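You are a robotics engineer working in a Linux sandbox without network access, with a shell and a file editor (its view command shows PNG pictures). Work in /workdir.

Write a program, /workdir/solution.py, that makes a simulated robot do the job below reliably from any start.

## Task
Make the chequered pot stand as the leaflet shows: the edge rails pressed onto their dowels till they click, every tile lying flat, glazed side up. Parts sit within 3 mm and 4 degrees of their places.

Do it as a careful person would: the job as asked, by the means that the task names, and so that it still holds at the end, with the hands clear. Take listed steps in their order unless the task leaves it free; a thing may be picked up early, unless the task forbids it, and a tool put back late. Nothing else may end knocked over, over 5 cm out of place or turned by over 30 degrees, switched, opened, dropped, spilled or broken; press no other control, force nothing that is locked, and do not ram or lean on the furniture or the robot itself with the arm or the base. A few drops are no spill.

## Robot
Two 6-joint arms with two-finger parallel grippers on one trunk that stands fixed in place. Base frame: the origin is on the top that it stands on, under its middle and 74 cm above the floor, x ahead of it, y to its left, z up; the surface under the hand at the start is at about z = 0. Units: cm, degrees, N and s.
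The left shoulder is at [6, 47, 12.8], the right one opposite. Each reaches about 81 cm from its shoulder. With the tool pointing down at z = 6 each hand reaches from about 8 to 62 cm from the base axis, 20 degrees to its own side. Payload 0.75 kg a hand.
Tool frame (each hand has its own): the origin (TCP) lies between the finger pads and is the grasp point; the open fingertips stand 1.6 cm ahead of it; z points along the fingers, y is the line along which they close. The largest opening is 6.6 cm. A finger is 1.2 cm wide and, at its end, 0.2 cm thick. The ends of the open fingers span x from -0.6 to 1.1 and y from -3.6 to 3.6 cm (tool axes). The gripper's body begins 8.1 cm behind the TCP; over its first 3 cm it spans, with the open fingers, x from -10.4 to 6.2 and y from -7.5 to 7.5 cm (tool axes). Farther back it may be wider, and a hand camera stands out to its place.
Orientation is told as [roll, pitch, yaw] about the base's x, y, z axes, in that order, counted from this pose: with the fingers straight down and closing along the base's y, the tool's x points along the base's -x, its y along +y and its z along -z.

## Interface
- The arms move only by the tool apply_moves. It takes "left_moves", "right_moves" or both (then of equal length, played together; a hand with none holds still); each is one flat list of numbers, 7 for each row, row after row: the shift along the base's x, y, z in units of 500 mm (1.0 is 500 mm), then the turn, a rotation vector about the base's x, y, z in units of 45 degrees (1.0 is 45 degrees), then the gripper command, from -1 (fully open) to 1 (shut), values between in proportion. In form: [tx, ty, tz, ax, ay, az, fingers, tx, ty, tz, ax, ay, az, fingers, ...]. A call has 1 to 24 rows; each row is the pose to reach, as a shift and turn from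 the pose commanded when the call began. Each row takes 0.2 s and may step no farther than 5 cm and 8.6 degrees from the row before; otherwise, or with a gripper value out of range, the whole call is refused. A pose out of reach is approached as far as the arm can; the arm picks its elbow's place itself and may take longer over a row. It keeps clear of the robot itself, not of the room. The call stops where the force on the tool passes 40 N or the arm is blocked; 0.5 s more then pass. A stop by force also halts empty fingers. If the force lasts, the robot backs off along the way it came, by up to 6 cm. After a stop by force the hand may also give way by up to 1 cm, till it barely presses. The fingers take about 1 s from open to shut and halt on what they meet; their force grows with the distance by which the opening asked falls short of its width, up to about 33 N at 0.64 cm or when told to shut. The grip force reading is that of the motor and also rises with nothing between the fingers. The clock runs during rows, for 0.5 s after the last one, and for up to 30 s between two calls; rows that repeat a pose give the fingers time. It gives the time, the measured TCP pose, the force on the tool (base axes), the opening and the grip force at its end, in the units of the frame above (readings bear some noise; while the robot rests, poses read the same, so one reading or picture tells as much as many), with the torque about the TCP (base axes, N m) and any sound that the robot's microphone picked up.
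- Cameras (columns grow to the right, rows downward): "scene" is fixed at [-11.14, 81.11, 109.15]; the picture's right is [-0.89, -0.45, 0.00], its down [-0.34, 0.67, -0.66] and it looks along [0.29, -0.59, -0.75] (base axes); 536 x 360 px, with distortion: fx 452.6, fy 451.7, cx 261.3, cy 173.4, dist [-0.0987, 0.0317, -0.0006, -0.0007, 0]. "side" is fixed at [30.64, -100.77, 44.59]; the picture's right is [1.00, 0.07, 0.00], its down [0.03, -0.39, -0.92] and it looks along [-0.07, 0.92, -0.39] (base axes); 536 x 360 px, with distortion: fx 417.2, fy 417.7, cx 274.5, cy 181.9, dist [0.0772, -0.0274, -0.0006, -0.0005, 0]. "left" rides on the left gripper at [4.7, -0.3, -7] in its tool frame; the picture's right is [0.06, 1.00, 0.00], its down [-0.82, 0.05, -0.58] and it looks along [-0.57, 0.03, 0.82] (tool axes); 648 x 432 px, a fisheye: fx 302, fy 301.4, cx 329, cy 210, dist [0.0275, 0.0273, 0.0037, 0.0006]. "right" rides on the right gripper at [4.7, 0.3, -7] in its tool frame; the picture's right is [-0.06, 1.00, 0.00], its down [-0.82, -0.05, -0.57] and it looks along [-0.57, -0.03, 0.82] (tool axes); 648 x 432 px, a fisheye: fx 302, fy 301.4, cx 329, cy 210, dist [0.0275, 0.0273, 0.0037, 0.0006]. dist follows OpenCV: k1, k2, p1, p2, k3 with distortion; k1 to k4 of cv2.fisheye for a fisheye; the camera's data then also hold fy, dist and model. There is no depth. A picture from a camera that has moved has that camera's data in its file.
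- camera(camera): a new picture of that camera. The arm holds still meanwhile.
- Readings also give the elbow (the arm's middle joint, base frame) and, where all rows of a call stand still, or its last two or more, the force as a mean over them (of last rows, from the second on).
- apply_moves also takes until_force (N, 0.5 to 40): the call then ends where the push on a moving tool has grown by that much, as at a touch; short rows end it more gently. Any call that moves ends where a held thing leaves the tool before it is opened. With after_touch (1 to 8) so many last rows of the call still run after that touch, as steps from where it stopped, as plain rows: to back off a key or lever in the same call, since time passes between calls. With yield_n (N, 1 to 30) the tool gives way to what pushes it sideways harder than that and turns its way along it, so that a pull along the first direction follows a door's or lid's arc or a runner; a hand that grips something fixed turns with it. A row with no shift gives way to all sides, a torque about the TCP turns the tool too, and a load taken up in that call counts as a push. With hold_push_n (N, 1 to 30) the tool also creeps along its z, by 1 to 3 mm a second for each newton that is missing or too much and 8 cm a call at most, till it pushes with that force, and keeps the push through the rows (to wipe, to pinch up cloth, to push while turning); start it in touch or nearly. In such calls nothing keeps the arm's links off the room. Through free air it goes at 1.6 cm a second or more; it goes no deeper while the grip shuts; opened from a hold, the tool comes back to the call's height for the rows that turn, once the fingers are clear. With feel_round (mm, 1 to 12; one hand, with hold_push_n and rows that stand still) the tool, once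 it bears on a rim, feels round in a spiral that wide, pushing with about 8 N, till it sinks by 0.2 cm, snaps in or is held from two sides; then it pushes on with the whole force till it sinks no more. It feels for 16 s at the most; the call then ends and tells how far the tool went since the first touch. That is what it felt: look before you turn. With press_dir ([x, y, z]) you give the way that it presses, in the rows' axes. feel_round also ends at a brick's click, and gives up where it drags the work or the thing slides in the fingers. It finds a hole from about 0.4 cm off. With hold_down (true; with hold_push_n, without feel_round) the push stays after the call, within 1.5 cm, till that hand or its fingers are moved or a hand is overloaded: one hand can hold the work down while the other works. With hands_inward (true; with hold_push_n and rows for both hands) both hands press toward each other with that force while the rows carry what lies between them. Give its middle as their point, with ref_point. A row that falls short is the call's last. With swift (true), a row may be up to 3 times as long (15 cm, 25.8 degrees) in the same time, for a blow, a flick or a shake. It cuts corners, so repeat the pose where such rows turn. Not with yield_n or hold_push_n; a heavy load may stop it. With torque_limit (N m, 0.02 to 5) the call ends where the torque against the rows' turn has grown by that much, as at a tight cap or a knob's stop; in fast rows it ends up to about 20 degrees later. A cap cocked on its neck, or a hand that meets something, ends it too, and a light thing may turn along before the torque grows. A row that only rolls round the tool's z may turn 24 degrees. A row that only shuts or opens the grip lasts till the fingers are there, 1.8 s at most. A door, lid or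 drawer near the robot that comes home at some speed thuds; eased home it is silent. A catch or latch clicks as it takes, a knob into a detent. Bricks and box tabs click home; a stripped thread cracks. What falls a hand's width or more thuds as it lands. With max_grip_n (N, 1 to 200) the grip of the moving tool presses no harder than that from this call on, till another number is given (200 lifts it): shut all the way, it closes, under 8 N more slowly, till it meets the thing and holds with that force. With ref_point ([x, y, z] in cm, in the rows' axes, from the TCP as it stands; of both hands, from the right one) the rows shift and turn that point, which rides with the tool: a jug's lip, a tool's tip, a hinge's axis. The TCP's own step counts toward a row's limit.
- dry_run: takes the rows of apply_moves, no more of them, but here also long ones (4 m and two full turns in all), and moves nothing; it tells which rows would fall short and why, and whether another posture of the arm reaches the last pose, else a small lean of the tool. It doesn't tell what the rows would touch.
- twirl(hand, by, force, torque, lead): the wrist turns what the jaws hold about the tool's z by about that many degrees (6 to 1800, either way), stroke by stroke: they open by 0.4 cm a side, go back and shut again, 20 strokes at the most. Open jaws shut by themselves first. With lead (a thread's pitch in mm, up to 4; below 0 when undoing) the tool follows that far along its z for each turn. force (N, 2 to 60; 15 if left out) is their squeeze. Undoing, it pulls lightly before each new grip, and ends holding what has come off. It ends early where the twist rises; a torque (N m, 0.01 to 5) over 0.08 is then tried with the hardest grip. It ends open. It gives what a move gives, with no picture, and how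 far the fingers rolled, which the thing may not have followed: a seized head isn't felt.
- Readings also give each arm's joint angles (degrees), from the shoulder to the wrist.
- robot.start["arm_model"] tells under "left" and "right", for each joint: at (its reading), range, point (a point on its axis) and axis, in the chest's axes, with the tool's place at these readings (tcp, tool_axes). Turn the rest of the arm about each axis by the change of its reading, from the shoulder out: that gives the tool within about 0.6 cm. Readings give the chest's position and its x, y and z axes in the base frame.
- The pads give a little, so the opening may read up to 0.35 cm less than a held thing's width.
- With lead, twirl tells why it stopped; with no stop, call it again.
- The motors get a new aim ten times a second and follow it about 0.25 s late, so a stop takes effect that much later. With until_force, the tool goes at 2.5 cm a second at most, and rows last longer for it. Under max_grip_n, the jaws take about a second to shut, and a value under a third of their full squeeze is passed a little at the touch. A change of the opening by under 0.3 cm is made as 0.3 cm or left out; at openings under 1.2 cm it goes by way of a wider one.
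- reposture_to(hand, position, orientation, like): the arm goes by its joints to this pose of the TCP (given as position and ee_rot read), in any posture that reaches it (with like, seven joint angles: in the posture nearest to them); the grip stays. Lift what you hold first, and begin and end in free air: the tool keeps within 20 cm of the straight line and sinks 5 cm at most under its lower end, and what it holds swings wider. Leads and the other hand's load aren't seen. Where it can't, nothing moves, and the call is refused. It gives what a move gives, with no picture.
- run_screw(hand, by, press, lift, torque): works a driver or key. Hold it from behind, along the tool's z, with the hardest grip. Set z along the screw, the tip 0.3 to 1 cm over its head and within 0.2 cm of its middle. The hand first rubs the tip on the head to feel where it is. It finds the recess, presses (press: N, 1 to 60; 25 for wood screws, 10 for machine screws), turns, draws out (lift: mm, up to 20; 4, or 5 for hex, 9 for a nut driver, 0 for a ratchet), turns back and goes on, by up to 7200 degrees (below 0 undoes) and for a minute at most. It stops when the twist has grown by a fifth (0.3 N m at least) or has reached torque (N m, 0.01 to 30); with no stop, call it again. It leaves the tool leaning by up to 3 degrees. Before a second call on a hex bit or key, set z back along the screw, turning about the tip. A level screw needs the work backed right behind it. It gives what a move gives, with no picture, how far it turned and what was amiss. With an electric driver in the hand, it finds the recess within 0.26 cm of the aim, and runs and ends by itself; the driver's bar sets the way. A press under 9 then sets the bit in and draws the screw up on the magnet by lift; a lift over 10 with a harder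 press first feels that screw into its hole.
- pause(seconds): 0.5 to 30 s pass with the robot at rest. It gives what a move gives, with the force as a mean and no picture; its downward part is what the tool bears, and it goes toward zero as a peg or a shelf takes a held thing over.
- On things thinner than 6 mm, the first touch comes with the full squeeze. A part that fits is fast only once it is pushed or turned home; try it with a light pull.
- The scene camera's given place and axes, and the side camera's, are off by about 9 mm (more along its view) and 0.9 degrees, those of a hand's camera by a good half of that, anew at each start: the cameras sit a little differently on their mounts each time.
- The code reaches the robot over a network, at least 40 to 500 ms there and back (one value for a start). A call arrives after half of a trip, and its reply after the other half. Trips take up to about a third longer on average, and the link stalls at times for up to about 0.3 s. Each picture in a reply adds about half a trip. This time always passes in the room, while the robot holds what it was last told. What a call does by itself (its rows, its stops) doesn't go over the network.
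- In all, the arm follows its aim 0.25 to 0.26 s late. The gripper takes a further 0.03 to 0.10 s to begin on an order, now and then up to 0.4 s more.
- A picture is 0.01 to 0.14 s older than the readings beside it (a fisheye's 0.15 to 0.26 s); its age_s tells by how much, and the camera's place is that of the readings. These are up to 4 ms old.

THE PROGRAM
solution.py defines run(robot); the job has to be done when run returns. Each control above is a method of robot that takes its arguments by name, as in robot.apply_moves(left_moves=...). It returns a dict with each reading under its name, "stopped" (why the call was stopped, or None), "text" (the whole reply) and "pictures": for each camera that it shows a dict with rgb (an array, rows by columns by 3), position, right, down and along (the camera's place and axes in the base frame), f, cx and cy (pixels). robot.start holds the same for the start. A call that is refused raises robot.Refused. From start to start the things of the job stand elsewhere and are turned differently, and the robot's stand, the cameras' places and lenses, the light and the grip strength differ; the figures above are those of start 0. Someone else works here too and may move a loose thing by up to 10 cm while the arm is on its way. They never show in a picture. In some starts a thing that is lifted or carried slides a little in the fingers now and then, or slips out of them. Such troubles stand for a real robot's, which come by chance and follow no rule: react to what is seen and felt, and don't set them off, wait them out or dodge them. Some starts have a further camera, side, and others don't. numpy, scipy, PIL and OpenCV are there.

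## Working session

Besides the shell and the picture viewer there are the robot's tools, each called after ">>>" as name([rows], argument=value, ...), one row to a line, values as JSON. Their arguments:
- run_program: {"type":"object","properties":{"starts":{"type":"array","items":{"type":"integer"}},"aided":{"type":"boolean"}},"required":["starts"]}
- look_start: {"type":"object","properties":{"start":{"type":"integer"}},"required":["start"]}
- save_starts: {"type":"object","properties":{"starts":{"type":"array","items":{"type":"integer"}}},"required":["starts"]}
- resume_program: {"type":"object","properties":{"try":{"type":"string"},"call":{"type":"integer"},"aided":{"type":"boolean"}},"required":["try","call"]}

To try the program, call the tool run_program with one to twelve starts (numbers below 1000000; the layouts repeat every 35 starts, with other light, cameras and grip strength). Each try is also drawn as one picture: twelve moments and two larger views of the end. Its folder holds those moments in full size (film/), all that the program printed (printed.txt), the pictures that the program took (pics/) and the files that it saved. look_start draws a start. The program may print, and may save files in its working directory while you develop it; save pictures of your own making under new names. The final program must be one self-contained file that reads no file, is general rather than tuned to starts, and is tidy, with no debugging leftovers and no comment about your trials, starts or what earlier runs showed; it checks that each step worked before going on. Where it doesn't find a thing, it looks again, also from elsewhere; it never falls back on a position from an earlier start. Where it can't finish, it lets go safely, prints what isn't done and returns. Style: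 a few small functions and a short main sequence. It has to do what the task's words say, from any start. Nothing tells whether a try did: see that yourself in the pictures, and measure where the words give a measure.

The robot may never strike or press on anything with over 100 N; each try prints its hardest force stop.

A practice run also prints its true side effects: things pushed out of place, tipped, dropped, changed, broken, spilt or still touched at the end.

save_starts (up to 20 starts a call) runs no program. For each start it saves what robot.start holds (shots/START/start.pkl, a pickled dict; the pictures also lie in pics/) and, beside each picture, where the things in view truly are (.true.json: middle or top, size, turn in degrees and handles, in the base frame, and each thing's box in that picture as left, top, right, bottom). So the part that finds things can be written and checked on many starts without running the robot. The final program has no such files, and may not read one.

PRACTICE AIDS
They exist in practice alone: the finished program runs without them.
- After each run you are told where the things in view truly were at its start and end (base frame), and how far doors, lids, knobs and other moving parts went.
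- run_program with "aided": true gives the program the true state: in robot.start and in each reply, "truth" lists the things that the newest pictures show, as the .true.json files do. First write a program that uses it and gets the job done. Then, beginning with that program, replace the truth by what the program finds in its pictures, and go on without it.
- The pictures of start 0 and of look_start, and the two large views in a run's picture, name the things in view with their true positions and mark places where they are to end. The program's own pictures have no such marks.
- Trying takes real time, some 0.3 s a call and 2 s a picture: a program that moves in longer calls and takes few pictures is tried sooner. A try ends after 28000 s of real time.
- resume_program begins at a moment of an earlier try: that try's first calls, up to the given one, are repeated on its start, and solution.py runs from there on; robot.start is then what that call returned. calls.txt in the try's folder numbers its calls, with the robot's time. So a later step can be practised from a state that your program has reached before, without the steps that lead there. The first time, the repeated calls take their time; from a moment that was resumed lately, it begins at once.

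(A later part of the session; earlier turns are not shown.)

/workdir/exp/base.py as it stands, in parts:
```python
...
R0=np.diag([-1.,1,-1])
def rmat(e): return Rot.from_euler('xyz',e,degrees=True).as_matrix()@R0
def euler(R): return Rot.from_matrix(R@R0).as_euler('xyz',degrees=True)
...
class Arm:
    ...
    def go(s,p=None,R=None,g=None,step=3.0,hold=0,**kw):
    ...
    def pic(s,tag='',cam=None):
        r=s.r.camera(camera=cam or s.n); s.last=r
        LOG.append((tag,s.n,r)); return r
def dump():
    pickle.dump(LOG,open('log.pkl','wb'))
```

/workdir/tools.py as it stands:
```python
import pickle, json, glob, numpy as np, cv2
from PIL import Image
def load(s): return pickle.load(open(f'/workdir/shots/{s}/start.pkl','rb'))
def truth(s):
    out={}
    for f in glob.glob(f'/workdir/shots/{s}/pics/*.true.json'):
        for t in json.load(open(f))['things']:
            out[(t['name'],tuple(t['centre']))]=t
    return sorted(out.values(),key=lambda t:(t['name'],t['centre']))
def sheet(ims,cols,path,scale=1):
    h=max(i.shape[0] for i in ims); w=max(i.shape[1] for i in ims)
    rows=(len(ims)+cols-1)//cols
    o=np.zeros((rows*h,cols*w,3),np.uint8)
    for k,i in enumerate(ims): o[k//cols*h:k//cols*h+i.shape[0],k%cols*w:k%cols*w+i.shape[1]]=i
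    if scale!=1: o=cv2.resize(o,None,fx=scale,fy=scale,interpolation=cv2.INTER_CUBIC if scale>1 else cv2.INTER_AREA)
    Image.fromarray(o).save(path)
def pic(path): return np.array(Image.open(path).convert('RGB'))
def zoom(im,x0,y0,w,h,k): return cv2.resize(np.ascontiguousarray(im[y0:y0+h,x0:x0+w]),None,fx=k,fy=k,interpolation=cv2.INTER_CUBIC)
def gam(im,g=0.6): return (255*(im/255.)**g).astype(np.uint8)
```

View /workdir/v/a.png

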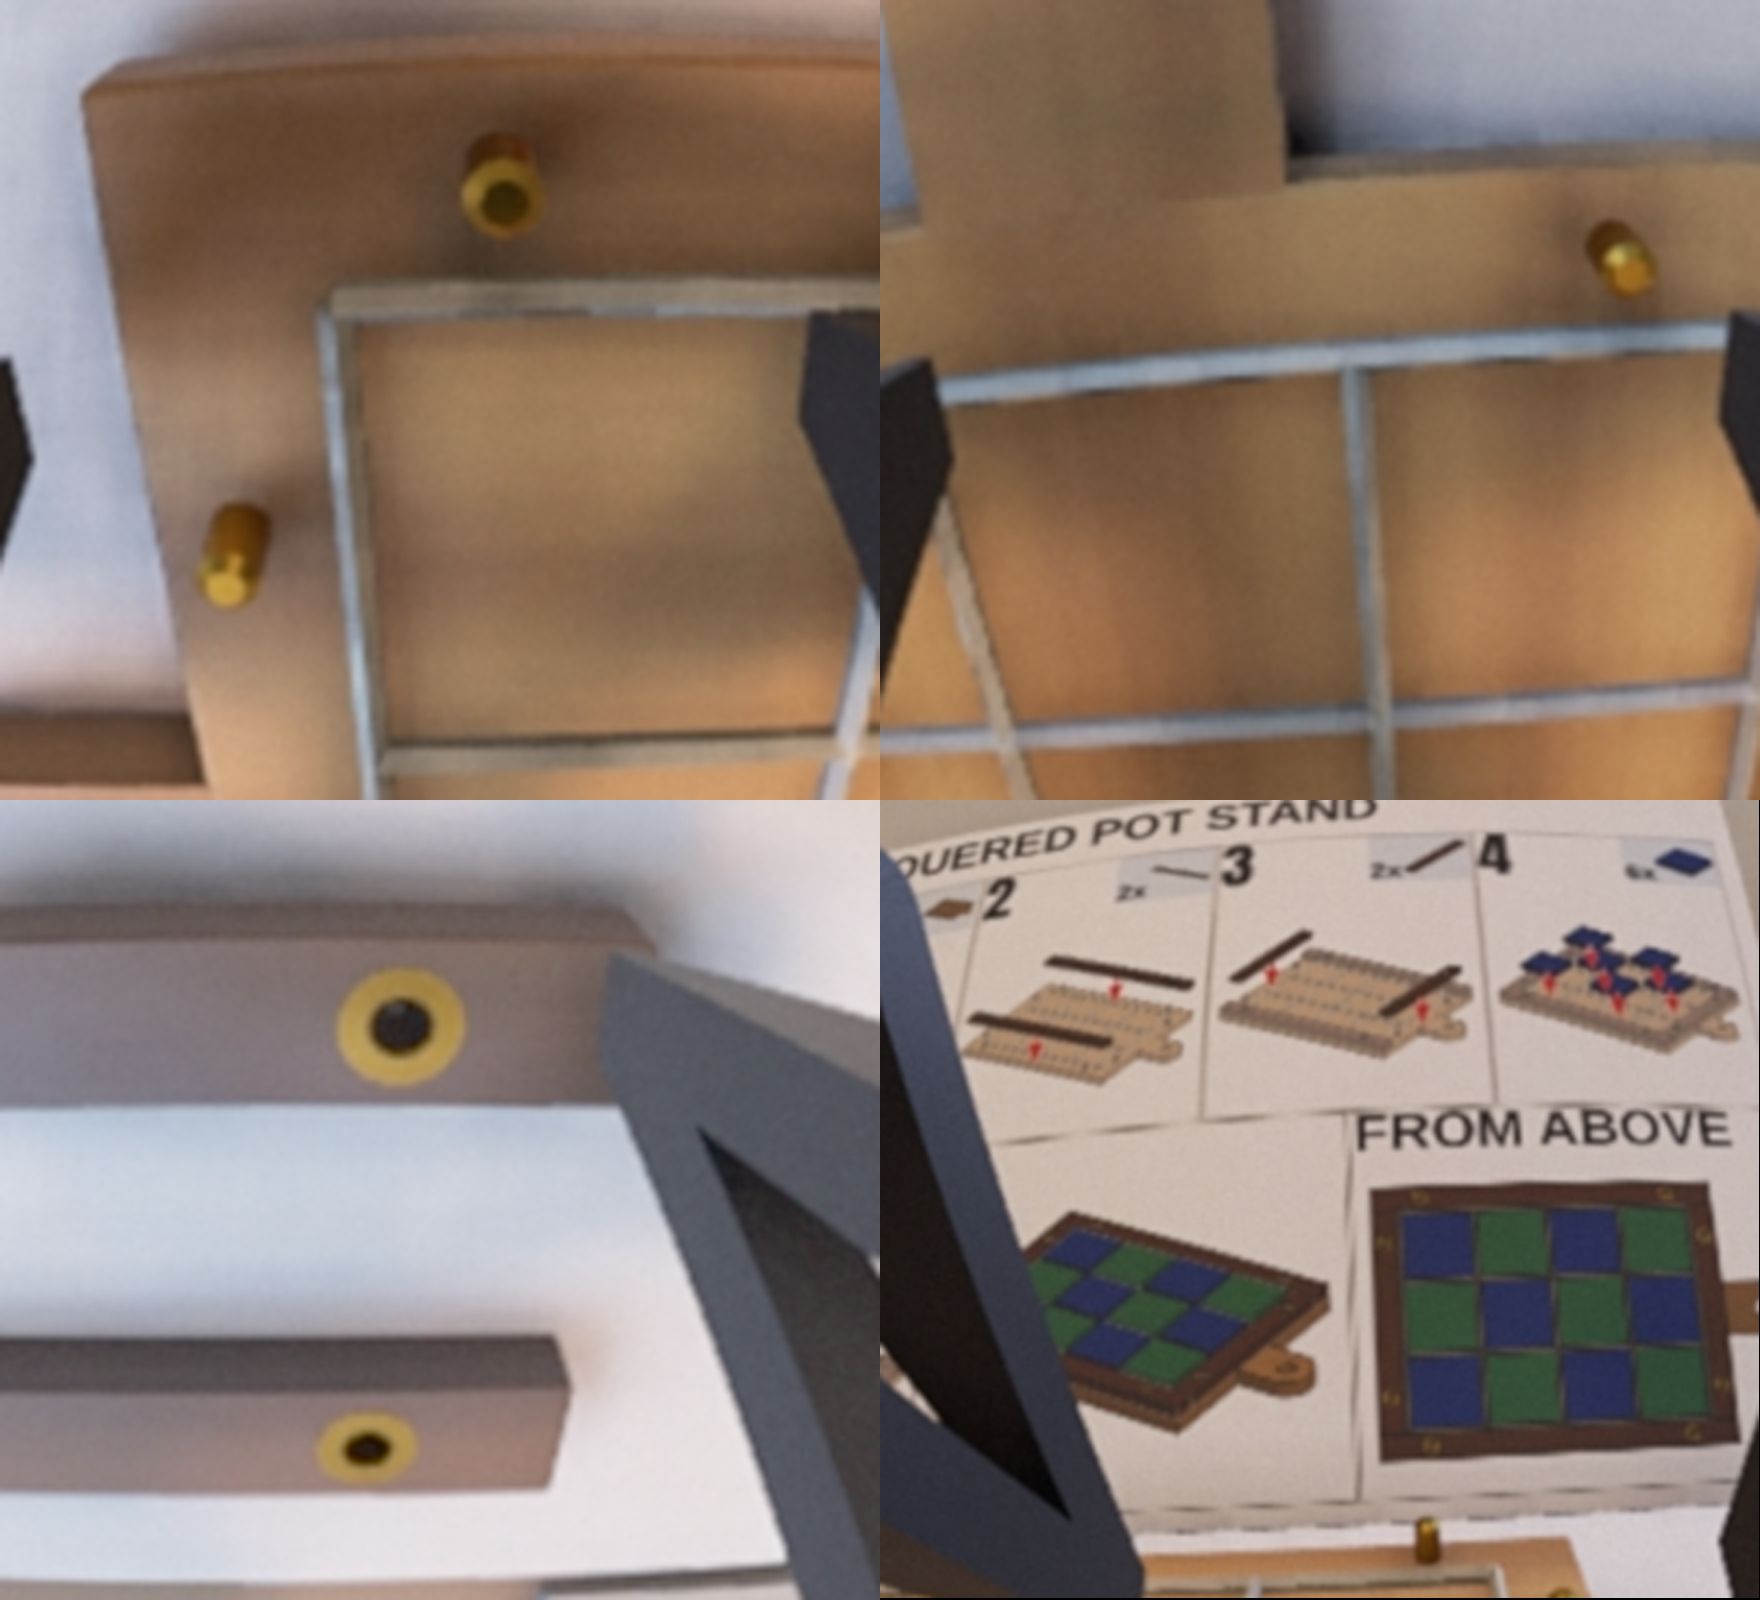

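```bash
cd /workdir; cat > exp/kin.py <<'E'
def rx(a): c,s=np.cos(a),np.sin(a); return np.array([[1,0,0],[0,c,-s],[0,s,c]])
def ry(a): c,s=np.cos(a),np.sin(a); return np.array([[c,0,s],[0,1,0],[-s,0,c]])
def rz(a): c,s=np.cos(a),np.sin(a); return np.array([[c,-s,0],[s,c,0],[0,0,1]])
def fk(n,q):
    s=1 if n=='left' else -1
    q=np.radians(q); R=rz(-s*q[0])@ry(q[1]); p=np.array([6,47*s,12.8])+R@[6,0,30.]
    R=R@ry(q[2]); p=p+R@[0,0,30.]
    R=R@rz(-s*q[3])@ry(q[4])@rz(-s*q[5])
    return p+R@[0,0,20.],R
def ik(n,p,R):
    s=1 if n=='left' else -1
    w=np.array(p)-20*R[:,2]-[6,47*s,12.8]; a=np.arctan2(w[1],w[0]); r=np.hypot(w[0],w[1]); d=np.linalg.norm(w); L1=np.hypot(6,30); off=np.arctan2(6,30)
    e=np.arccos(np.clip((d*d-L1*L1-900)/(2*L1*30),-1,1))
    u=np.arctan2(r,w[2])-np.arctan2(30*np.sin(e),L1+30*np.cos(e))
    q2=u-off; q3=e+off
    M=(rz(a)@ry(q2+q3)).T@R
    q4=np.arctan2(M[1,2],M[0,2]); q5=np.arccos(M[2,2]); q6=np.arctan2(M[2,1],-M[2,0])
    return np.degrees([-s*a,q2,q3,-s*q4,q5,-s*q6])
def qof(r,n): q=r[n+'_joint angles']; return np.array(q[:2]+q[3:])
E
python3 - <<'E'
exec(open('/workdir/exp/base.py').read()); exec(open('/workdir/exp/kin.py').read())
L=pickle.load(open('/workdir/runs/004_start0/log.pkl','rb'))
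for tag,n,r in L:
  for n in ('left','right')[(tag!='high'):]:
    q=qof(r,n); p,R=fk(n,q)
    print(tag,n,q,np.round(p-r[n+'_position'],2),np.round(Rot.from_matrix(R@rmat(r[n+'_ee_rot']).T).as_rotvec(degrees=True),2),np.round(ik(n,r[n+'_position'],rmat(r[n+'_ee_rot']))-q,2))
print(L[3][2].keys(), L[3][2]['truth'])
E
```

```text
Traceback (most recent call last):
  File "<stdin>", line 5, in <module>
  File "<string>", line 19, in qof
KeyError: 'left_joint angles'
```

```bash
cd /workdir; python3 - <<'E'
exec(open('/workdir/exp/base.py').read()); exec(open('/workdir/exp/kin.py').read())
L=pickle.load(open('/workdir/runs/004_start0/log.pkl','rb'))
r=L[3][2]; print(r.keys(), r['truth'], {k:v for k,v in r['pictures']['right'].items() if k!='rgb'})
from tools import *
for s in range(4):
  r=load(s)
  for n in ('left','right'):
    q=qof(r,n); p,R=fk(n,q)
    print(n,q,np.round(p-r[n+'_position'],2),np.round(Rot.from_matrix(R@rmat(r[n+'_ee_rot']).T).as_rotvec(degrees=True),2),np.round(ik(n,r[n+'_position'],rmat(r[n+'_ee_rot']))-q,2))
    c=r['pictures'][n]; R=rmat(r[n+'_ee_rot']); print('    ',np.round(R.T@(c['position']-r[n+'_position']),2),np.round(R.T@np.array([c['right'],c['down'],c['along']]).T,3).T.tolist(),c['f'],c['cx'],c['cy'],c['dist'])
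for n,q,p,e in [('right',[60.5, 12.0, 109.5, -41.5, 48.3, 86.0],[35.84,-14.32,8.79],[0,-35,0])]:
    P,R=fk(n,q); print(P,euler(R),ik(n,p,rmat(e)))
E
```

```text
dict_keys(['stopped', 'text', 'taken', 'truth', 'pictures']) [{'name': 'blue tile', 'centre': [18.1, 33.3, 1.5], 'size': [4.8, 4.8, 1.2], 'yaw': 0.0, 'tilt': 23, 'foot_top_z': [0.0, 3.0]}, {'name': 'green tile', 'centre': [32.5, 31.5, 1.8], 'size': [4.8, 4.8, 1.2], 'yaw': -86.0, 'tilt': 0, 'foot_top_z': [1.2, 2.4]}, {'name': 'blue tile', 'centre': [15.3, -32.8, 0.6], 'size': [4.8, 4.8, 1.2], 'yaw': -100.0, 'tilt': 0, 'foot_top_z': [0.0, 1.2]}, {'name': 'green tile', 'centre': [16.8, -9.9, 1.3], 'size': [4.8, 4.8, 1.2], 'yaw': 13.0, 'tilt': 14, 'foot_top_z': [0.0, 2.6]}, {'name': 'blue tile', 'centre': [32.5, 23.5, 1.8], 'size': [4.8, 4.8, 1.2], 'yaw': -88.0, 'tilt': 0, 'foot_top_z': [1.2, 2.4]}, {'name': 'green tile', 'centre': [35.0, -49.8, 1.8], 'size': [4.8, 4.8, 1.2], 'yaw': 96.0, 'tilt': 0, 'foot_top_z': [1.2, 2.4]}, {'name': 'blue tile', 'centre': [35.1, -42.0, 1.8], 'size': [4.8, 4.8, 1.2], 'yaw': 86.0, 'tilt': 0, 'foot_top_z': [1.2, 2.4]}, {'name': 'green tile', 'centre': [16.2, 5.1, 1.2], 'size': [4.8, 4.8, 1.2], 'yaw': 52.0, 'tilt': 12, 'foot_top_z': [0.0, 2.5]}, {'name': 'blue tile', 'centre': [32.5, 15.5, 1.8], 'size': [4.8, 4.8, 1.2], 'yaw': -91.0, 'tilt': 0, 'foot_top_z': [1.2, 2.4]}, {'name': 'green tile', 'centre': [32.5, -29.5, 1.8], 'size': [4.8, 4.8, 1.2], 'yaw': -92.0, 'tilt': 0, 'foot_top_z': [1.2, 2.4]}, {'name': 'blue tile', 'centre': [8.0, -15.7, 0.6], 'size': [4.8, 4.8, 1.2], 'yaw': 136.0, 'tilt': 0, 'foot_top_z': [0.0, 1.2]}, {'name': 'green tile', 'centre': [3.7, 14.6, 0.6], 'size': [4.8, 4.8, 1.2], 'yaw': 101.0, 'tilt': 0, 'foot_top_z': [0.0, 1.2]}, {'name': 'long edge rail', 'centre':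 [41.5, 22.8, 1.8], 'size': [24.8, 1.8, 1.1], 'yaw': -90.0, 'tilt': 0, 'foot_top_z': [1.2, 2.3]}, {'name': 'long edge rail', 'centre': [47.0, 22.8, 1.8], 'size': [24.8, 1.8, 1.1], 'yaw': -90.0, 'tilt': 0, 'foot_top_z': [1.2, 2.3]}, {'name': 'short edge rail', 'centre': [41.5, -37.0, 1.8], 'size': [1.8, 15.9, 1.1], 'yaw': 0.0, 'tilt': 0, 'foot_top_z': [1.2, 2.3]}, {'name': 'short edge rail', 'centre': [47.0, -37.0, 1.8], 'size': [1.8, 15.9, 1.1], 'yaw': 0.0, 'tilt': 0, 'foot_top_z': [1.2, 2.3]}] {'position': array([ 24.98, -14.97,  11.92]), 'right': array([ 0.0582,  0.9982, -0.0114]), 'down': array([ 0.8193, -0.0413,  0.5718]), 'along': array([ 0.5703, -0.0426, -0.8203]), 'f': 302.0, 'cx': 329.0, 'cy': 210.0, 'fy': 301.4, 'dist': array([0.0275, 0.0273, 0.0037, 0.0006]), 'model': 'fisheye', 'age_s': 0.234}
left [ 54.8  33.5  40.9   0.  106.4  54.8] [-0.01 -0.05 -0.07] [ 0.05  0.06 -0.1 ] [-0.03 -0.17  0.17 -0.02 -0.08  0.06]
     [ 4.66 -0.25 -7.05] [[0.06, 0.998, -0.001], [-0.816, 0.049, -0.575], [-0.574, 0.035, 0.818]] 302.0 329.0 210.0 [0.0275 0.0273 0.0037 0.0006]
right [ 48.9  -5.1  79.9   0.  105.7  48.8] [0.01 0.05 0.01] [ 0.12  0.03 -0.  ] [ 0.02 -0.04  0.07 -0.11  0.05 -0.01]
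     [ 4.73  0.22 -7.05] [[-0.06, 0.998, -0.001], [-0.817, -0.05, -0.575], [-0.574, -0.033, 0.818]] 302.0 329.0 210.0 [0.0275 0.0273 0.0037 0.0006]
left [ 55.   35.4  37.6   0.  107.8  54.9] [ 0.03 -0.03 -0.05] [-0.05  0.06 -0.1 ] [ 0.03 -0.11  0.1  -0.08  0.01  0.11]
     [ 4.68 -0.33 -7.06] [[0.06, 0.998, 0.001], [-0.818, 0.05, -0.573], [-0.573, 0.033, 0.819]] 302.0 329.0 210.0 [0.0275 0.0273 0.0037 0.0006]
right [4.930e+01 1.500e+00 7.590e+01 1.000e-01 1.033e+02 4.920e+01] [-0.02  0.04 -0.05] [-0.07  0.03  0.02] [-0.07 -0.05 -0.03  0.02  0.02 -0.05]
     [ 4.79  0.26 -7.05] [[-0.06, 0.998, 0.002], [-0.817, -0.048, -0.575], [-0.574, -0.036, 0.818]] 302.0 329.0 210.0 [0.0275 0.0273 0.0037 0.0006]
left [6.350e+01 4.070e+01 2.800e+01 1.000e-01 1.122e+02 6.340e+01] [ 0.04 -0.03 -0.04] [-0.04  0.09 -0.03] [ 0.06 -0.17  0.24 -0.1  -0.07  0.06]
     [ 4.8  -0.25 -7.01] [[0.06, 0.998, -0.001], [-0.817, 0.049, -0.574], [-0.573, 0.035, 0.819]] 302.0 329.0 210.0 [0.0275 0.0273 0.0037 0.0006]
right [27.5 -4.2 94.8 -0.1 90.1 27.4] [ 0.04  0.01 -0.04] [-0.01  0.08 -0.  ] [ 0.03 -0.12  0.05 -0.02 -0.    0.03]
     [ 4.85  0.32 -6.92] [[-0.06, 0.998, -0.001], [-0.817, -0.05, -0.575], [-0.574, -0.034, 0.818]] 302.0 329.0 210.0 [0.0275 0.0273 0.0037 0.0006]
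left [ 1.000e-01 -2.100e+00  7.800e+01 -1.000e-01  1.048e+02  2.000e-01] [ 0.05  0.02 -0.04] [-0.    0.1   0.03] [ 0.04 -0.14  0.09 -0.   -0.04  0.02]
     [ 4.66 -0.19 -7.05] [[0.061, 0.998, 0.001], [-0.816, 0.05, -0.576], [-0.575, 0.034, 0.817]] 302.0 329.0 210.0 [0.0275 0.0273 0.0037 0.0006]
right [ 37.   -6.6  82.    0.  105.1  36.9] [ 0.05  0.03 -0.03] [-0.   0.1 -0.1] [ 0.05 -0.15  0.11 -0.06 -0.04 -0.06]
     [ 4.67  0.27 -7.08] [[-0.06, 0.998, 0.001], [-0.816, -0.048, -0.576], [-0.574, -0.036, 0.818]] 302.0 329.0 210.0 [0.0275 0.0273 0.0037 0.0006]
[ 35.87769101 -14.28533869   8.73445334] [ -0.33384021 -34.47316562   0.15920035] [ 60.66093384  11.7309812  110.00561438 -42.33441567  47.94040874
  86.93933536]
```

```bash
cd /workdir; sed -i 's/r=s.r.camera(camera=cam or s.n); s.last=r/r=s.r.camera(camera=cam or s.n); r={**s.last,**r}; r.pop("truth",None)/' exp/base.py
cat > exp/e2.py <<'E'
def run(robot):
    A={'left':Arm(robot,'left'),'right':Arm(robot,'right')}
    rng=np.random.default_rng(1)
    yb=[t for t in robot.start['truth'] if 'long' in t['name']][0]['centre'][1]-29.8
    J=[]
    for n,o in (('right','left'),('left','right')):
        s=1 if n=='left' else -1
        A[o].go([30,-40*s,25],rmat([0,0,0]))
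        a=A[n]; k=0
        a.go([30,15*s,22],rmat([0,0,0]))
        while k<26:
            p=np.array([rng.uniform(28,41),yb+rng.uniform(-9,9),rng.uniform(7,16)])
            R=rz(np.radians(rng.choice([0,0,-90*s,90*s])+rng.uniform(-10,10)))@R0@ry(np.radians(rng.uniform(-25,25)))
            q=ik(n,p,R)
            if q[2]<30 or abs(q[5])>165 or q[1]>66 or q[4]>120: continue
            q0=ik(n,a.cp,a.cR)
            if abs(q[5]-q0[5])>100:
                a.go([32,yb+12*s,16],rmat([0,0,-50*s]))
            a.go(p,R,hold=2); a.pic('board'); k+=1
        a.go([32,yb+12*s,16],rmat([0,0,-50*s]))
        a.go([38,yb+8*s,9],rmat([0,0,0]),hold=2)
        q0=ik(n,a.cp,a.cR)
        for j in range(6):
            for i,d in enumerate([3,2.5,2,1.5,1,.5,0,-3,-2.5,-2,-1.5,-1,-.5,0]):
                q=q0.copy(); q[j]+=d*(0.5 if j<3 else 1)
                r=a.go(*fk(n,q)); J.append((n,j,q,{k:v for k,v in r.items() if k!='truth'}))
                if d==0: a.pic('hyst%d'%j)
    pickle.dump(J,open('joints.pkl','wb'))
    dump()
E
cat exp/base.py exp/kin.py exp/e2.py > solution.py
```

```text
(no output)
```

>>> run_program(starts=[0,1], aided=true)

```text
start 0: the program ran to its end; ended at 312 s after 311 calls; force stops 0; side effects: none; picture: runs/005_start0/film.png
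truly, at the start (base frame, cm): blue tile middle [18.1, 33.3, 1.5], turned 0.0 degrees; green tile middle [32.5, 31.5, 1.8], turned -86.0 degrees; blue tile middle [15.3, -32.8, 0.6], turned -100.0 degrees; green tile middle [16.8, -9.9, 1.3], turned 13.0 degrees; blue tile middle [32.5, 23.5, 1.8], turned -88.0 degrees; green tile middle [35.0, -49.8, 1.8], turned 96.0 degrees; blue tile middle [35.1, -42.0, 1.8], turned 86.0 degrees; green tile middle [16.2, 5.1, 1.2], turned 52.0 degrees; blue tile middle [32.5, 15.5, 1.8], turned -91.0 degrees; green tile middle [32.5, -29.5, 1.8], turned -92.0 degrees; blue tile middle [8.0, -15.7, 0.6], turned 136.0 degrees; green tile middle [3.7, 14.6, 0.6], turned 101.0 degrees; long edge rail middle [41.5, 22.8, 1.8], turned -90.0 degrees; long edge rail middle [47.0, 22.8, 1.8], turned -90.0 degrees; short edge rail middle [41.5, -37.0, 1.8], turned 0.0 degrees; short edge rail middle [47.0, -37.0, 1.8], turned 0.0 degrees
truly, at the end (base frame, cm): blue tile middle [18.1, 33.3, 1.5], turned 0.0 degrees; green tile middle [32.5, 31.5, 1.8], turned -86.0 degrees; blue tile middle [15.3, -32.8, 0.6], turned -100.0 degrees; green tile middle [16.8, -9.9, 1.3], turned 13.0 degrees; blue tile middle [32.5, 23.5, 1.8], turned -88.0 degrees; green tile middle [35.0, -49.8, 1.8], turned 96.0 degrees; blue tile middle [35.1, -42.0, 1.8], turned 86.0 degrees; green tile middle [16.2, 5.1, 1.2], turned 52.0 degrees; blue tile middle [32.5, 15.5, 1.8], turned -91.0 degrees; green tile middle [32.5, -29.5, 1.8], turned -92.0 degrees; blue tile middle [8.0, -15.7, 0.6], turned 136.0 degrees; green tile middle [3.7, 14.6, 0.6], turned 101.0 degrees; long edge rail middle [41.5, 22.8, 1.8], turned -90.0 degrees; long edge rail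 middle [47.0, 22.8, 1.8], turned -90.0 degrees; short edge rail middle [41.5, -37.0, 1.8], turned 0.0 degrees; short edge rail middle [47.0, -37.0, 1.8], turned 0.0 degrees
 [-0.26  0.36 -0.32] [ 0.3  0.1 -0. ] F [-0.5, 1.0, -0.9] op 6.59 0.0 q [55.2, 46.1, 0.0, 45.2, -0.1, 89.1, 55.1] None []
left t 302.2 cmd [38.  1.  9.] [0. 0. 3.] err [-0.25  0.3  -0.23] [ 0.29  0.11 -0.5 ] F [-6.8, 11.1, -3.7] op 6.59 0.1 q [55.2, 46.1, 0.0, 45.0, 0.0, 89.2, 57.6] None []
left t 302.9 cmd [38.  1.  9.] [0.  0.  2.5] err [-0.24  0.29 -0.21] [ 0.3   0.11 -0.  ] F [-7.0, 9.4, -3.1] op 6.59 0.0 q [55.2, 46.1, 0.0, 44.9, 0.0, 89.3, 57.6] None []
left t 303.7 cmd [38.  1.  9.] [0. 0. 2.] err [-0.18  0.35 -0.19] [ 0.4  -0.09  0.2 ] F [-5.4, 9.0, -1.8] op 6.59 0.0 q [55.2, 46.1, 0.0, 44.8, -0.2, 89.3, 57.4] None []
left t 304.4 cmd [38.  1.  9.] [0.  0.  1.5] err [-0.19  0.32 -0.17] [0.3  0.01 0.2 ] F [-8.4, 10.9, -2.7] op 6.59 0.1 q [55.2, 46.1, 0.0, 44.8, -0.1, 89.4, 56.9] None []
left t 305.2 cmd [38.  1.  9.] [0. 0. 1.] err [-0.21  0.3  -0.12] [0.2 0.  0.2] F [-7.7, 11.3, -3.3] op 6.59 0.0 q [55.2, 46.2, 0.0, 44.7, -0.1, 89.4, 56.3] None []
left t 305.9 cmd [38.  1.  9.] [0.  0.  0.5] err [-0.23  0.29 -0.12] [0.2 0.1 0.2] F [0.5, -2.0, 0.4] op 6.59 0.1 q [55.2, 46.1, 0.0, 44.7, 0.0, 89.4, 55.9] None []
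left t 306.7 cmd [38.  1.  9.] [ 0.  0. -0.] err [-0.21  0.3  -0.12] [0.2 0.1 0.2] F [2.2, -3.3, 1.7] op 6.59 0.0 q [55.2, 46.1, 0.0, 44.7, 0.0, 89.4, 55.3] None []
left t 307.5 cmd [38.  1.  9.] [ 0.  0. -3.] err [-0.2   0.31 -0.13] [ 0.2  -0.01  0.  ] F [2.6, -2.9, 1.3] op 6.59 0.0 q [55.2, 46.1, 0.0, 44.7, -0.1, 89.4, 52.2] None []
left t 308.3 cmd [38.  1.  9.] [ 0.   0.  -2.5] err [-0.22  0.31 -0.14] [ 0.2   0.09 -0.3 ] F [1.2, -2.2, 0.7] op 6.59 0.0 q [55.2, 46.1, 0.0, 44.8, 0.0, 89.4, 52.4] None []
left t 309.0 cmd [38.  1.  9.] [ 0.  0. -2.] err [-0.23  0.3  -0.14] [ 0.2   0.09 -0.4 ] F [0.8, -3.5, 1.4] op 6.59 0.1 q [55.2, 46.1, 0.0, 44.8, 0.0, 89.4, 52.7] None []
left t 309.8 cmd [38.  1.  9.] [ 0.   0.  -1.5] err [-0.26  0.29 -0.15] [ 0.21  0.19 -0.5 ] F [0.6, -0.8, 0.9] op 6.59 0.0 q [55.2, 46.1, 0.0, 44.8, 0.1, 89.4, 53.1] None []
left t 310.5 cmd [38.  1.  9.] [ 0.  0. -1.] err [-0.21  0.31 -0.15] [ 0.2  0.1 -0.4] F [-6.0, 8.4, -2.3] op 6.59 0.0 q [55.2, 46.2, 0.0, 44.7, 0.0, 89.4, 53.8] None []
left t 311.4 cmd [38.  1.  9.] [ 0.   0.  -0.5] err [-0.23  0.31 -0.15] [ 0.2  0.1 -0.3] F [3.6, -5.0, 1.9] op 6.59 0.1 q [55.2, 46.1, 0.0, 44.8, 0.0, 89.4, 54.3] None []
left t 312.2 cmd [38.  1.  9.] [ 0.  0. -0.] err [-0.2   0.33 -0.16] [ 0.3 -0.  -0.3] F [1.4, -1.4, 0.6] op 6.59 0.1 q [55.2, 46.1, 0.0, 44.8, -0.1, 89.4, 54.9] None []

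start 1: the program ran to its end; ended at 360 s after 314 calls; force stops 0; side effects: none; picture: runs/005_start1/film.png
truly, at the start (base frame, cm): blue tile middle [10.5, 20.4, 0.6], turned -115.0 degrees; green tile middle [32.5, 41.5, 1.8], turned -86.0 degrees; blue tile middle [22.1, -7.7, 1.8], turned -76.0 degrees; green tile middle [16.8, -34.6, 1.3], turned -108.0 degrees; blue tile middle [32.8, 32.5, 1.8], turned 11.0 degrees; green tile middle [43.9, -40.8, 1.5], turned -1.0 degrees; blue tile middle [32.5, -27.5, 1.8], turned -87.0 degrees; green tile middle [20.4, 8.0, 1.8], turned -72.0 degrees; blue tile middle [32.5, 25.5, 1.8], turned -91.0 degrees; green tile middle [32.5, -19.5, 1.8], turned -92.0 degrees; blue tile middle [22.3, -26.7, 1.8], turned 62.0 degrees; green tile middle [22.1, 45.1, 1.8], turned 88.0 degrees; long edge rail middle [41.5, 32.8, 1.8], turned -90.0 degrees; long edge rail middle [47.0, 32.8, 1.8], turned -90.0 degrees; short edge rail middle [41.5, -27.0, 1.8], turned 0.0 degrees; short edge rail middle [47.0, -27.0, 1.8], turned 0.0 degrees
truly, at the end (base frame, cm): blue tile middle [10.5, 20.4, 0.6], turned -115.0 degrees; green tile middle [32.5, 41.5, 1.8], turned -86.0 degrees; blue tile middle [22.1, -7.7, 1.8], turned -76.0 degrees; green tile middle [16.8, -34.6, 1.3], turned -108.0 degrees; blue tile middle [32.8, 32.5, 1.8], turned 11.0 degrees; green tile middle [43.9, -40.8, 1.5], turned -1.0 degrees; blue tile middle [32.5, -27.5, 1.8], turned -87.0 degrees; green tile middle [20.4, 8.0, 1.8], turned -72.0 degrees; blue tile middle [32.5, 25.5, 1.8], turned -91.0 degrees; green tile middle [32.5, -19.5, 1.8], turned -92.0 degrees; blue tile middle [22.3, -26.7, 1.8], turned 62.0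 degrees; green tile middle [22.1, 45.1, 1.8], turned 88.0 degrees; long edge rail middle [41.5, 32.8, 1.8], turned -90.0 degrees; long edge rail middle [47.0, 32.8, 1.8], turned -90.0 degrees; short edge rail middle [41.5, -27.0, 1.8], turned 0.0 degrees; short edge rail middle [47.0, -27.0, 1.8], turned 0.0 degrees
.] err [-0.15  0.22  0.14] [-0.5 -0.4 -0.2] F [1.2, -0.1, -0.4] op 6.59 0.1 q [48.3, 26.6, 0.0, 78.6, 0.1, 74.2, 48.0] None []
left t 348.0 cmd [38. 11.  9.] [0. 0. 3.] err [-0.2   0.33  0.14] [-0.29 -0.21 -0.3 ] F [-1.1, 1.0, -1.3] op 6.59 0.1 q [48.3, 26.6, 0.0, 78.6, 0.1, 74.5, 51.0] None []
left t 348.9 cmd [38. 11.  9.] [0.  0.  2.5] err [-0.2   0.33  0.14] [-0.19 -0.21  0.3 ] F [-1.1, 1.7, -1.6] op 6.59 0.1 q [48.3, 26.6, 0.0, 78.6, 0.1, 74.5, 51.0] None []
left t 349.7 cmd [38. 11.  9.] [0. 0. 2.] err [-0.29  0.35  0.14] [-0.  -0.   0.2] F [-1.5, 0.9, -1.4] op 6.59 0.1 q [48.3, 26.6, 0.0, 78.6, 0.1, 74.9, 50.4] None []
left t 350.6 cmd [38. 11.  9.] [0.  0.  1.5] err [-0.29  0.35  0.14] [-0.  -0.   0.3] F [0.1, -0.6, 0.9] op 6.59 0.0 q [48.3, 26.6, 0.0, 78.6, 0.1, 74.8, 50.1] None []
left t 351.5 cmd [38. 11.  9.] [0. 0. 1.] err [-0.29  0.35  0.14] [-0.  -0.   0.4] F [-0.5, 0.5, -0.6] op 6.59 0.0 q [48.3, 26.6, 0.0, 78.6, 0.1, 74.8, 49.6] None []
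left t 352.3 cmd [38. 11.  9.] [0.  0.  0.5] err [-0.28  0.34  0.14] [-0.  -0.   0.4] F [0.7, -0.9, 1.3] op 6.59 0.1 q [48.3, 26.6, 0.0, 78.6, 0.1, 74.8, 49.1] None []
left t 353.2 cmd [38. 11.  9.] [ 0.  0. -0.] err [-0.28  0.34  0.14] [-0.  -0.   0.3] F [0.4, 0.6, -0.2] op 6.59 0.0 q [48.3, 26.6, 0.0, 78.6, 0.1, 74.8, 48.6] None []
left t 354.2 cmd [38. 11.  9.] [ 0.  0. -3.] err [-0.28  0.34  0.14] [-0.  -0.   0.4] F [0.2, -0.8, 1.2] op 6.59 0.1 q [48.3, 26.6, 0.0, 78.6, 0.1, 74.8, 45.6] None []
left t 355.1 cmd [38. 11.  9.] [ 0.   0.  -2.5] err [-0.28  0.34  0.14] [-0.1  0.  -0.1] F [0.1, -0.3, 0.6] op 6.59 0.0 q [48.3, 26.6, 0.0, 78.6, 0.1, 74.8, 45.6] None []
left t 355.9 cmd [38. 11.  9.] [ 0.  0. -2.] err [-0.37  0.3   0.15] [-0.29  0.21 -0.3 ] F [0.4, -0.9, 0.9] op 6.59 0.1 q [48.3, 26.6, 0.0, 78.6, 0.4, 74.8, 45.9] None []
left t 356.8 cmd [38. 11.  9.] [ 0.   0.  -1.5] err [-0.37  0.3   0.15] [-0.29  0.21 -0.4 ] F [0.4, -0.1, 1.2] op 6.59 0.1 q [48.3, 26.6, 0.0, 78.6, 0.4, 74.8, 46.3] None []
left t 357.7 cmd [38. 11.  9.] [ 0.  0. -1.] err [-0.37  0.3   0.14] [-0.3   0.21 -0.2 ] F [0.5, -1.3, 0.8] op 6.59 0.0 q [48.3, 26.6, 0.0, 78.6, 0.4, 74.8, 46.9] None []
left t 358.5 cmd [38. 11.  9.] [ 0.   0.  -0.5] err [-0.36  0.3   0.14] [-0.3  0.2 -0.5] F [0.1, -0.7, 0.3] op 6.59 0.1 q [48.3, 26.6, 0.0, 78.6, 0.4, 74.8, 47.1] None []
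left t 359.4 cmd [38. 11.  9.] [ 0.  0. -0.] err [-0.35  0.3   0.14] [-0.3  0.2 -0.2] F [-1.5, -0.1, -0.8] op 6.59 0.1 q [48.3, 26.6, 0.0, 78.6, 0.4, 74.8, 47.9] None []
```

```bash
cd /workdir; ls runs runs/005_start0; python3 - <<'E'
exec(open('/workdir/exp/base.py').read()); exec(open('/workdir/exp/kin.py').read())
np.set_printoptions(linewidth=200,suppress=True,precision=2)
for run in ('005_start0','005_start1'):
  J=pickle.load(open(f'runs/{run}/joints.pkl','rb'))
  for n in ('right','left'):
    print(run,n)
    for j in range(6):
        rows=[(q,r) for nn,jj,q,r in J if nn==n and jj==j]
        e=np.array([ik(n,r[n+'_position'],rmat(r[n+'_ee_rot']))-q for q,r in rows])
        print(j,e[:,j],' others range',np.ptp(e,axis=0))
E
```

```text
runs:
003_start3
004_start0
005_start0
005_start1

runs/005_start0:
calls.txt
film
film.png
joints.pkl
log.pkl
pics
printed.txt
solution.py
005_start0 right
0 [-0.06  0.24  0.07  0.09  0.02  0.05  0.05  0.3  -0.03 -0.09 -0.22 -0.19 -0.16 -0.14]  others range [0.52 0.12 0.11 0.3  0.34 0.49]
1 [-1.15 -0.78 -0.51 -0.31 -0.03  0.16  0.41  1.23  0.71  0.45  0.18 -0.1  -0.34 -0.6 ]  others range [0.12 2.38 0.13 0.15 0.3  0.16]
2 [0.74 1.18 1.48 1.58 1.55 1.65 1.4  1.61 1.36 1.08 0.97 0.92 1.02 0.97]  others range [0.06 0.09 0.91 0.22 0.41 0.17]
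3 [-0.38  0.12  0.39  0.07  0.35  0.55  0.15  0.53 -0.12 -0.02  0.   -0.27 -0.17 -0.08]  others range [0.11 0.1  0.22 0.93 0.31 0.45]
4 [-1.25 -0.67 -0.28 -0.45 -0.09 -0.29 -0.53 -0.25 -1.02 -1.12 -1.23 -1.33 -0.83 -0.83]  others range [0.07 0.16 0.15 0.16 1.24 0.23]
5 [-0.31  0.15  0.26  0.22  0.33  0.09  0.01  0.32 -0.28 -0.06 -0.36 -0.2  -0.45 -0.25]  others range [0.1  0.1  0.17 0.28 0.21 0.78]
005_start0 left
0 [-0.25  0.01  0.07  0.14  0.13  0.1   0.15  0.09 -0.21 -0.16 -0.14 -0.17 -0.14 -0.13]  others range [0.4  0.23 0.27 0.34 0.23 0.32]
1 [-2.09 -1.76 -1.47 -1.27 -0.94 -0.7  -0.45  0.88  0.38  0.28 -0.06 -0.35 -0.63 -0.9 ]  others range [0.06 2.97 0.95 0.28 0.78 0.12]
2 [2.48 2.62 2.37 2.4  2.62 2.71 2.52 2.8  2.64 2.38 2.89 2.5  2.46 2.31]  others range [0.03 0.16 0.58 0.31 0.78 0.03]
3 [-0.37  0.13  0.27 -0.09  0.27  0.05  0.27  0.39 -0.17 -0.03 -0.51 -0.37 -0.23 -0.09]  others range [0.12 0.24 0.94 0.89 0.71 0.44]
4 [-1.79 -0.8  -0.62 -1.52 -1.57 -1.29 -1.52 -0.86 -1.96 -1.43 -1.82 -1.42 -1.47 -1.31]  others range [0.06 0.22 0.58 0.35 1.34 0.14]
5 [-0.44  0.06  0.26  0.23  0.24  0.23  0.21  0.03 -0.28 -0.37 -0.47 -0.39 -0.27 -0.26]  others range [0.05 0.16 0.18 0.34 0.16 0.72]
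005_start1 right
0 [-0.04  0.28  0.34  0.2   0.23  0.26  0.39  0.32 -0.09 -0.03 -0.04  0.01  0.01 -0.11]  others range [0.5  0.14 0.21 0.22 0.13 0.25]
1 [-1.16 -0.8  -0.53 -0.37 -0.07  0.13  0.43  1.41  1.15  0.84  0.7   0.42  0.14 -0.16]  others range [0.11 2.57 0.21 0.26 0.42 0.1 ]
2 [0.78 1.36 1.58 1.93 2.09 2.12 2.08 2.32 1.91 1.67 1.6  1.58 2.05 1.65]  others range [0.04 0.17 1.54 0.17 0.78 0.13]
3 [-0.39  0.11 -0.08  0.18 -0.01  0.32  0.02  0.42 -0.22 -0.58 -0.29 -0.2  -0.47 -0.33]  others range [0.05 0.11 0.22 1.   0.26 0.34]
4 [-1.69 -1.05 -0.32 -0.43 -1.13 -0.75 -0.46 -0.85 -1.08 -1.42 -1.1  -1.29 -1.37 -1.33]  others range [0.07 0.08 0.34 0.26 1.38 0.06]
5 [-0.37  0.21  0.32  0.36  0.33  0.47  0.33  0.32 -0.18 -0.37 -0.45 -0.03 -0.22 -0.53]  others range [0.08 0.14 0.23 0.28 0.53 1.  ]
005_start1 left
0 [-0.24 -0.02  0.21  0.11  0.15  0.14  0.05  0.08 -0.21 -0.22 -0.27 -0.3  -0.21 -0.24]  others range [0.51 0.23 0.41 0.09 0.17 0.24]
1 [-1.85 -1.5  -1.24 -0.97 -0.71 -0.5  -0.23  0.64  0.34  0.04 -0.23 -0.48 -0.74 -1.01]  others range [0.11 2.49 0.15 0.1  0.15 0.17]
2 [1.16 1.68 1.83 1.75 1.77 1.9  1.81 1.81 1.49 1.31 1.17 1.06 1.19 1.22]  others range [0.08 0.12 0.84 0.12 0.31 0.1 ]
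3 [-0.16  0.48  0.55  0.62  0.53  0.52  0.43  0.71  0.21  0.08  0.04 -0.02 -0.01 -0.  ]  others range [0.03 0.14 0.34 0.88 0.43 0.37]
4 [-0.69 -0.1   0.09  0.12  0.08  0.27 -0.52  0.19 -0.57 -1.11 -1.05 -1.09 -1.14 -1.04]  others range [0.07 0.08 0.25 0.13 1.42 0.11]
5 [-0.41  0.24  0.18  0.28  0.38  0.38  0.28  0.38 -0.17 -0.45 -0.55 -0.35 -0.66 -0.37]  others range [0.08 0.13 0.21 0.4  0.44 1.04]
```

```bash
cd /workdir
cat > vis0.py <<'E'
import numpy as np, cv2
from scipy.spatial.transform import Rotation as Rot
def pose(R,p):
    T=np.eye(4); T[:3,:3]=R; T[:3,3]=p; return T
def inv(T): return pose(T[:3,:3].T,-T[:3,:3].T@T[:3,3])
def app(T,P): return np.asarray(P)@T[:3,:3].T+T[:3,3]
def exp6(x): return pose(Rot.from_rotvec(x[3:]).as_matrix(),x[:3])
def log6(T): return np.r_[T[:3,3],Rot.from_matrix(T[:3,:3]).as_rotvec()]
class View:
    def __init__(s,c):
        s.c=c; s.rgb=c['rgb']; s.im=c['rgb'].astype(np.float32)
        R=np.array([c['right'],c['down'],c['along']]).T; u,_,v=np.linalg.svd(R)
        s.T=pose(u@v,c['position']); s.k=np.array(c['dist']); s.f=np.array([c['f'],c['fy']]); s.c0=np.array([c['cx'],c['cy']])
    def proj(s,P):
        r=np.hypot(P[...,0],P[...,1])+1e-9; t=np.arctan2(r,P[...,2]); t2=t*t; k=s.k
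        d=t*(1+t2*(k[0]+t2*(k[1]+t2*(k[2]+t2*k[3]))))
        return P[...,:2]*(d/r)[...,None]*s.f+s.c0
    def ray(s,px):
        m=(np.asarray(px,float)-s.c0)/s.f; d=np.linalg.norm(m,axis=-1)+1e-9; k=s.k
        tt=np.linspace(0,1.6,800); t2=tt*tt
        t=np.interp(d,tt*(1+t2*(k[0]+t2*(k[1]+t2*(k[2]+t2*k[3])))),tt)
        return np.concatenate([m*(np.sin(t)/d)[...,None],np.cos(t)[...,None]],-1)
def samp(im,px):
    px=px.astype(np.float32); sh=px.shape[:-1]; px=px.reshape(sh[0],-1,2)
    return cv2.remap(im,px[...,0],px[...,1],cv2.INTER_LINEAR,borderMode=cv2.BORDER_REPLICATE).reshape(sh+im.shape[2:])
def ortho(v,T,x0,x1,y0,y1,res,z=0):
    X,Y=np.meshgrid(np.arange(x1,x0,-res),np.arange(y1,y0,-res),indexing='ij')
    px=v.proj(app(T,np.stack([X,Y,np.full_like(X,z)],-1))).astype(np.float32)
    return cv2.remap(v.rgb,px[...,0],px[...,1],cv2.INTER_CUBIC)
E
python3 - <<'E'
from tools import *; from vis0 import *
L=pickle.load(open('runs/005_start0/log.pkl','rb'))
ims=[]
for tag,n,r in L[:6]+L[38:44]:
    v=View(r['pictures'][n]); im=ortho(v,inv(v.T),24,54,-25,11,0.08,2.6).copy()
    for x in range(25,54,5): cv2.line(im,(0,int((54-x)/.08)),(999,int((54-x)/.08)),(255,0,0),1)
    for y in range(-25,11,5): cv2.line(im,(int((11-y)/.08),0),(int((11-y)/.08),999),(255,0,0),1)
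    ims.append(im)
sheet(ims,4,'v/a.png')
E
```

```text
(no output)
```

View /workdir/v/a.png

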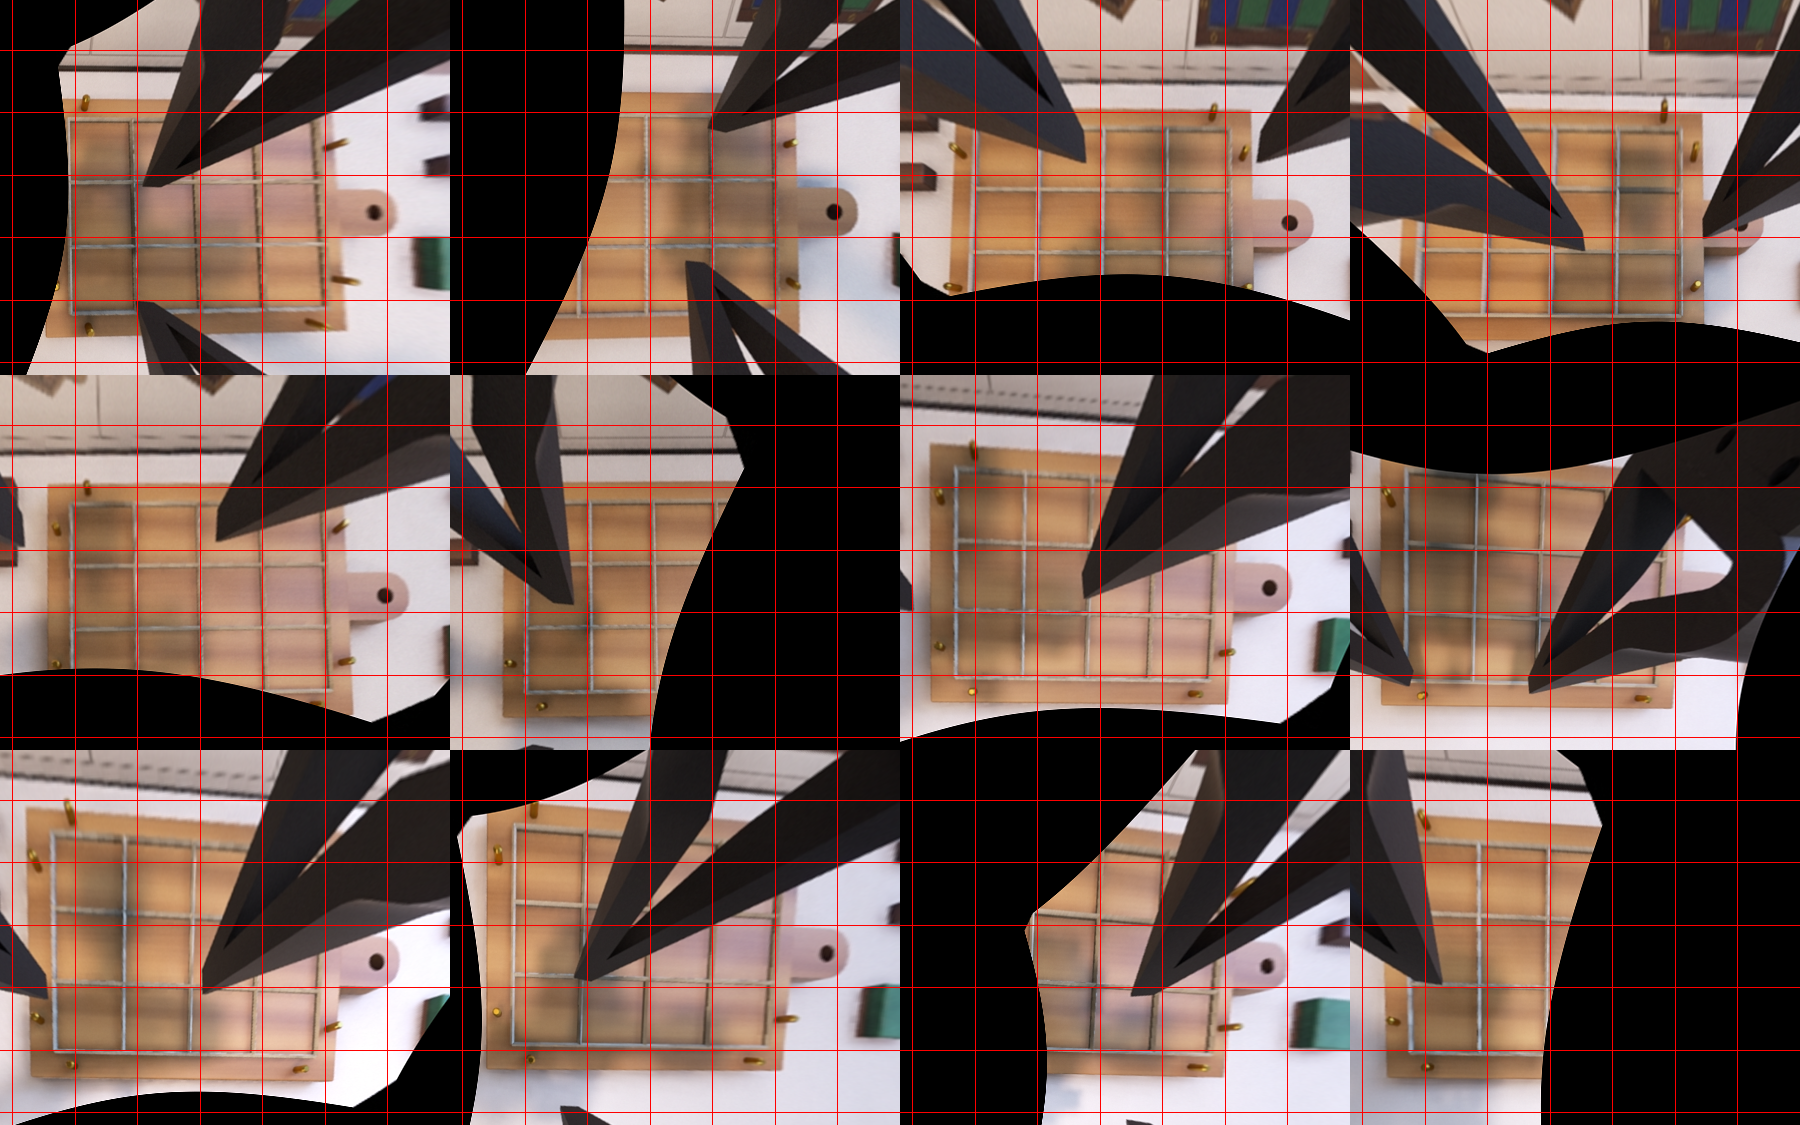

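```bash
cd /workdir; cat >> tools.py <<'E'
def gridzoom(im,x0,y0,w,h,k,step=20):
    z=zoom(im,x0,y0,w,h,k).copy()
    for x in range((x0//step+1)*step,x0+w,step):
        X=int((x-x0+.5)*k); cv2.line(z,(X,0),(X,8),(255,0,0),1); cv2.putText(z,str(x),(X-10,20),0,0.4,(255,0,0),1)
        for y in range((y0//step+1)*step,y0+h,step): cv2.circle(z,(X,int((y-y0+.5)*k)),1,(255,0,0),-1)
    for y in range((y0//step+1)*step,y0+h,step): cv2.putText(z,str(y),(0,int((y-y0+.5)*k)+4),0,0.4,(255,0,0),1)
    return z
E
python3 -c "
from tools import *
d='runs/004_start0/pics/'
sheet([gridzoom(gam(pic(d+f+'_right.png'),.5),0,120,648,312,2.5) for f in ('008','013')],1,'v/a.png')
"
```

```text
(no output)
```

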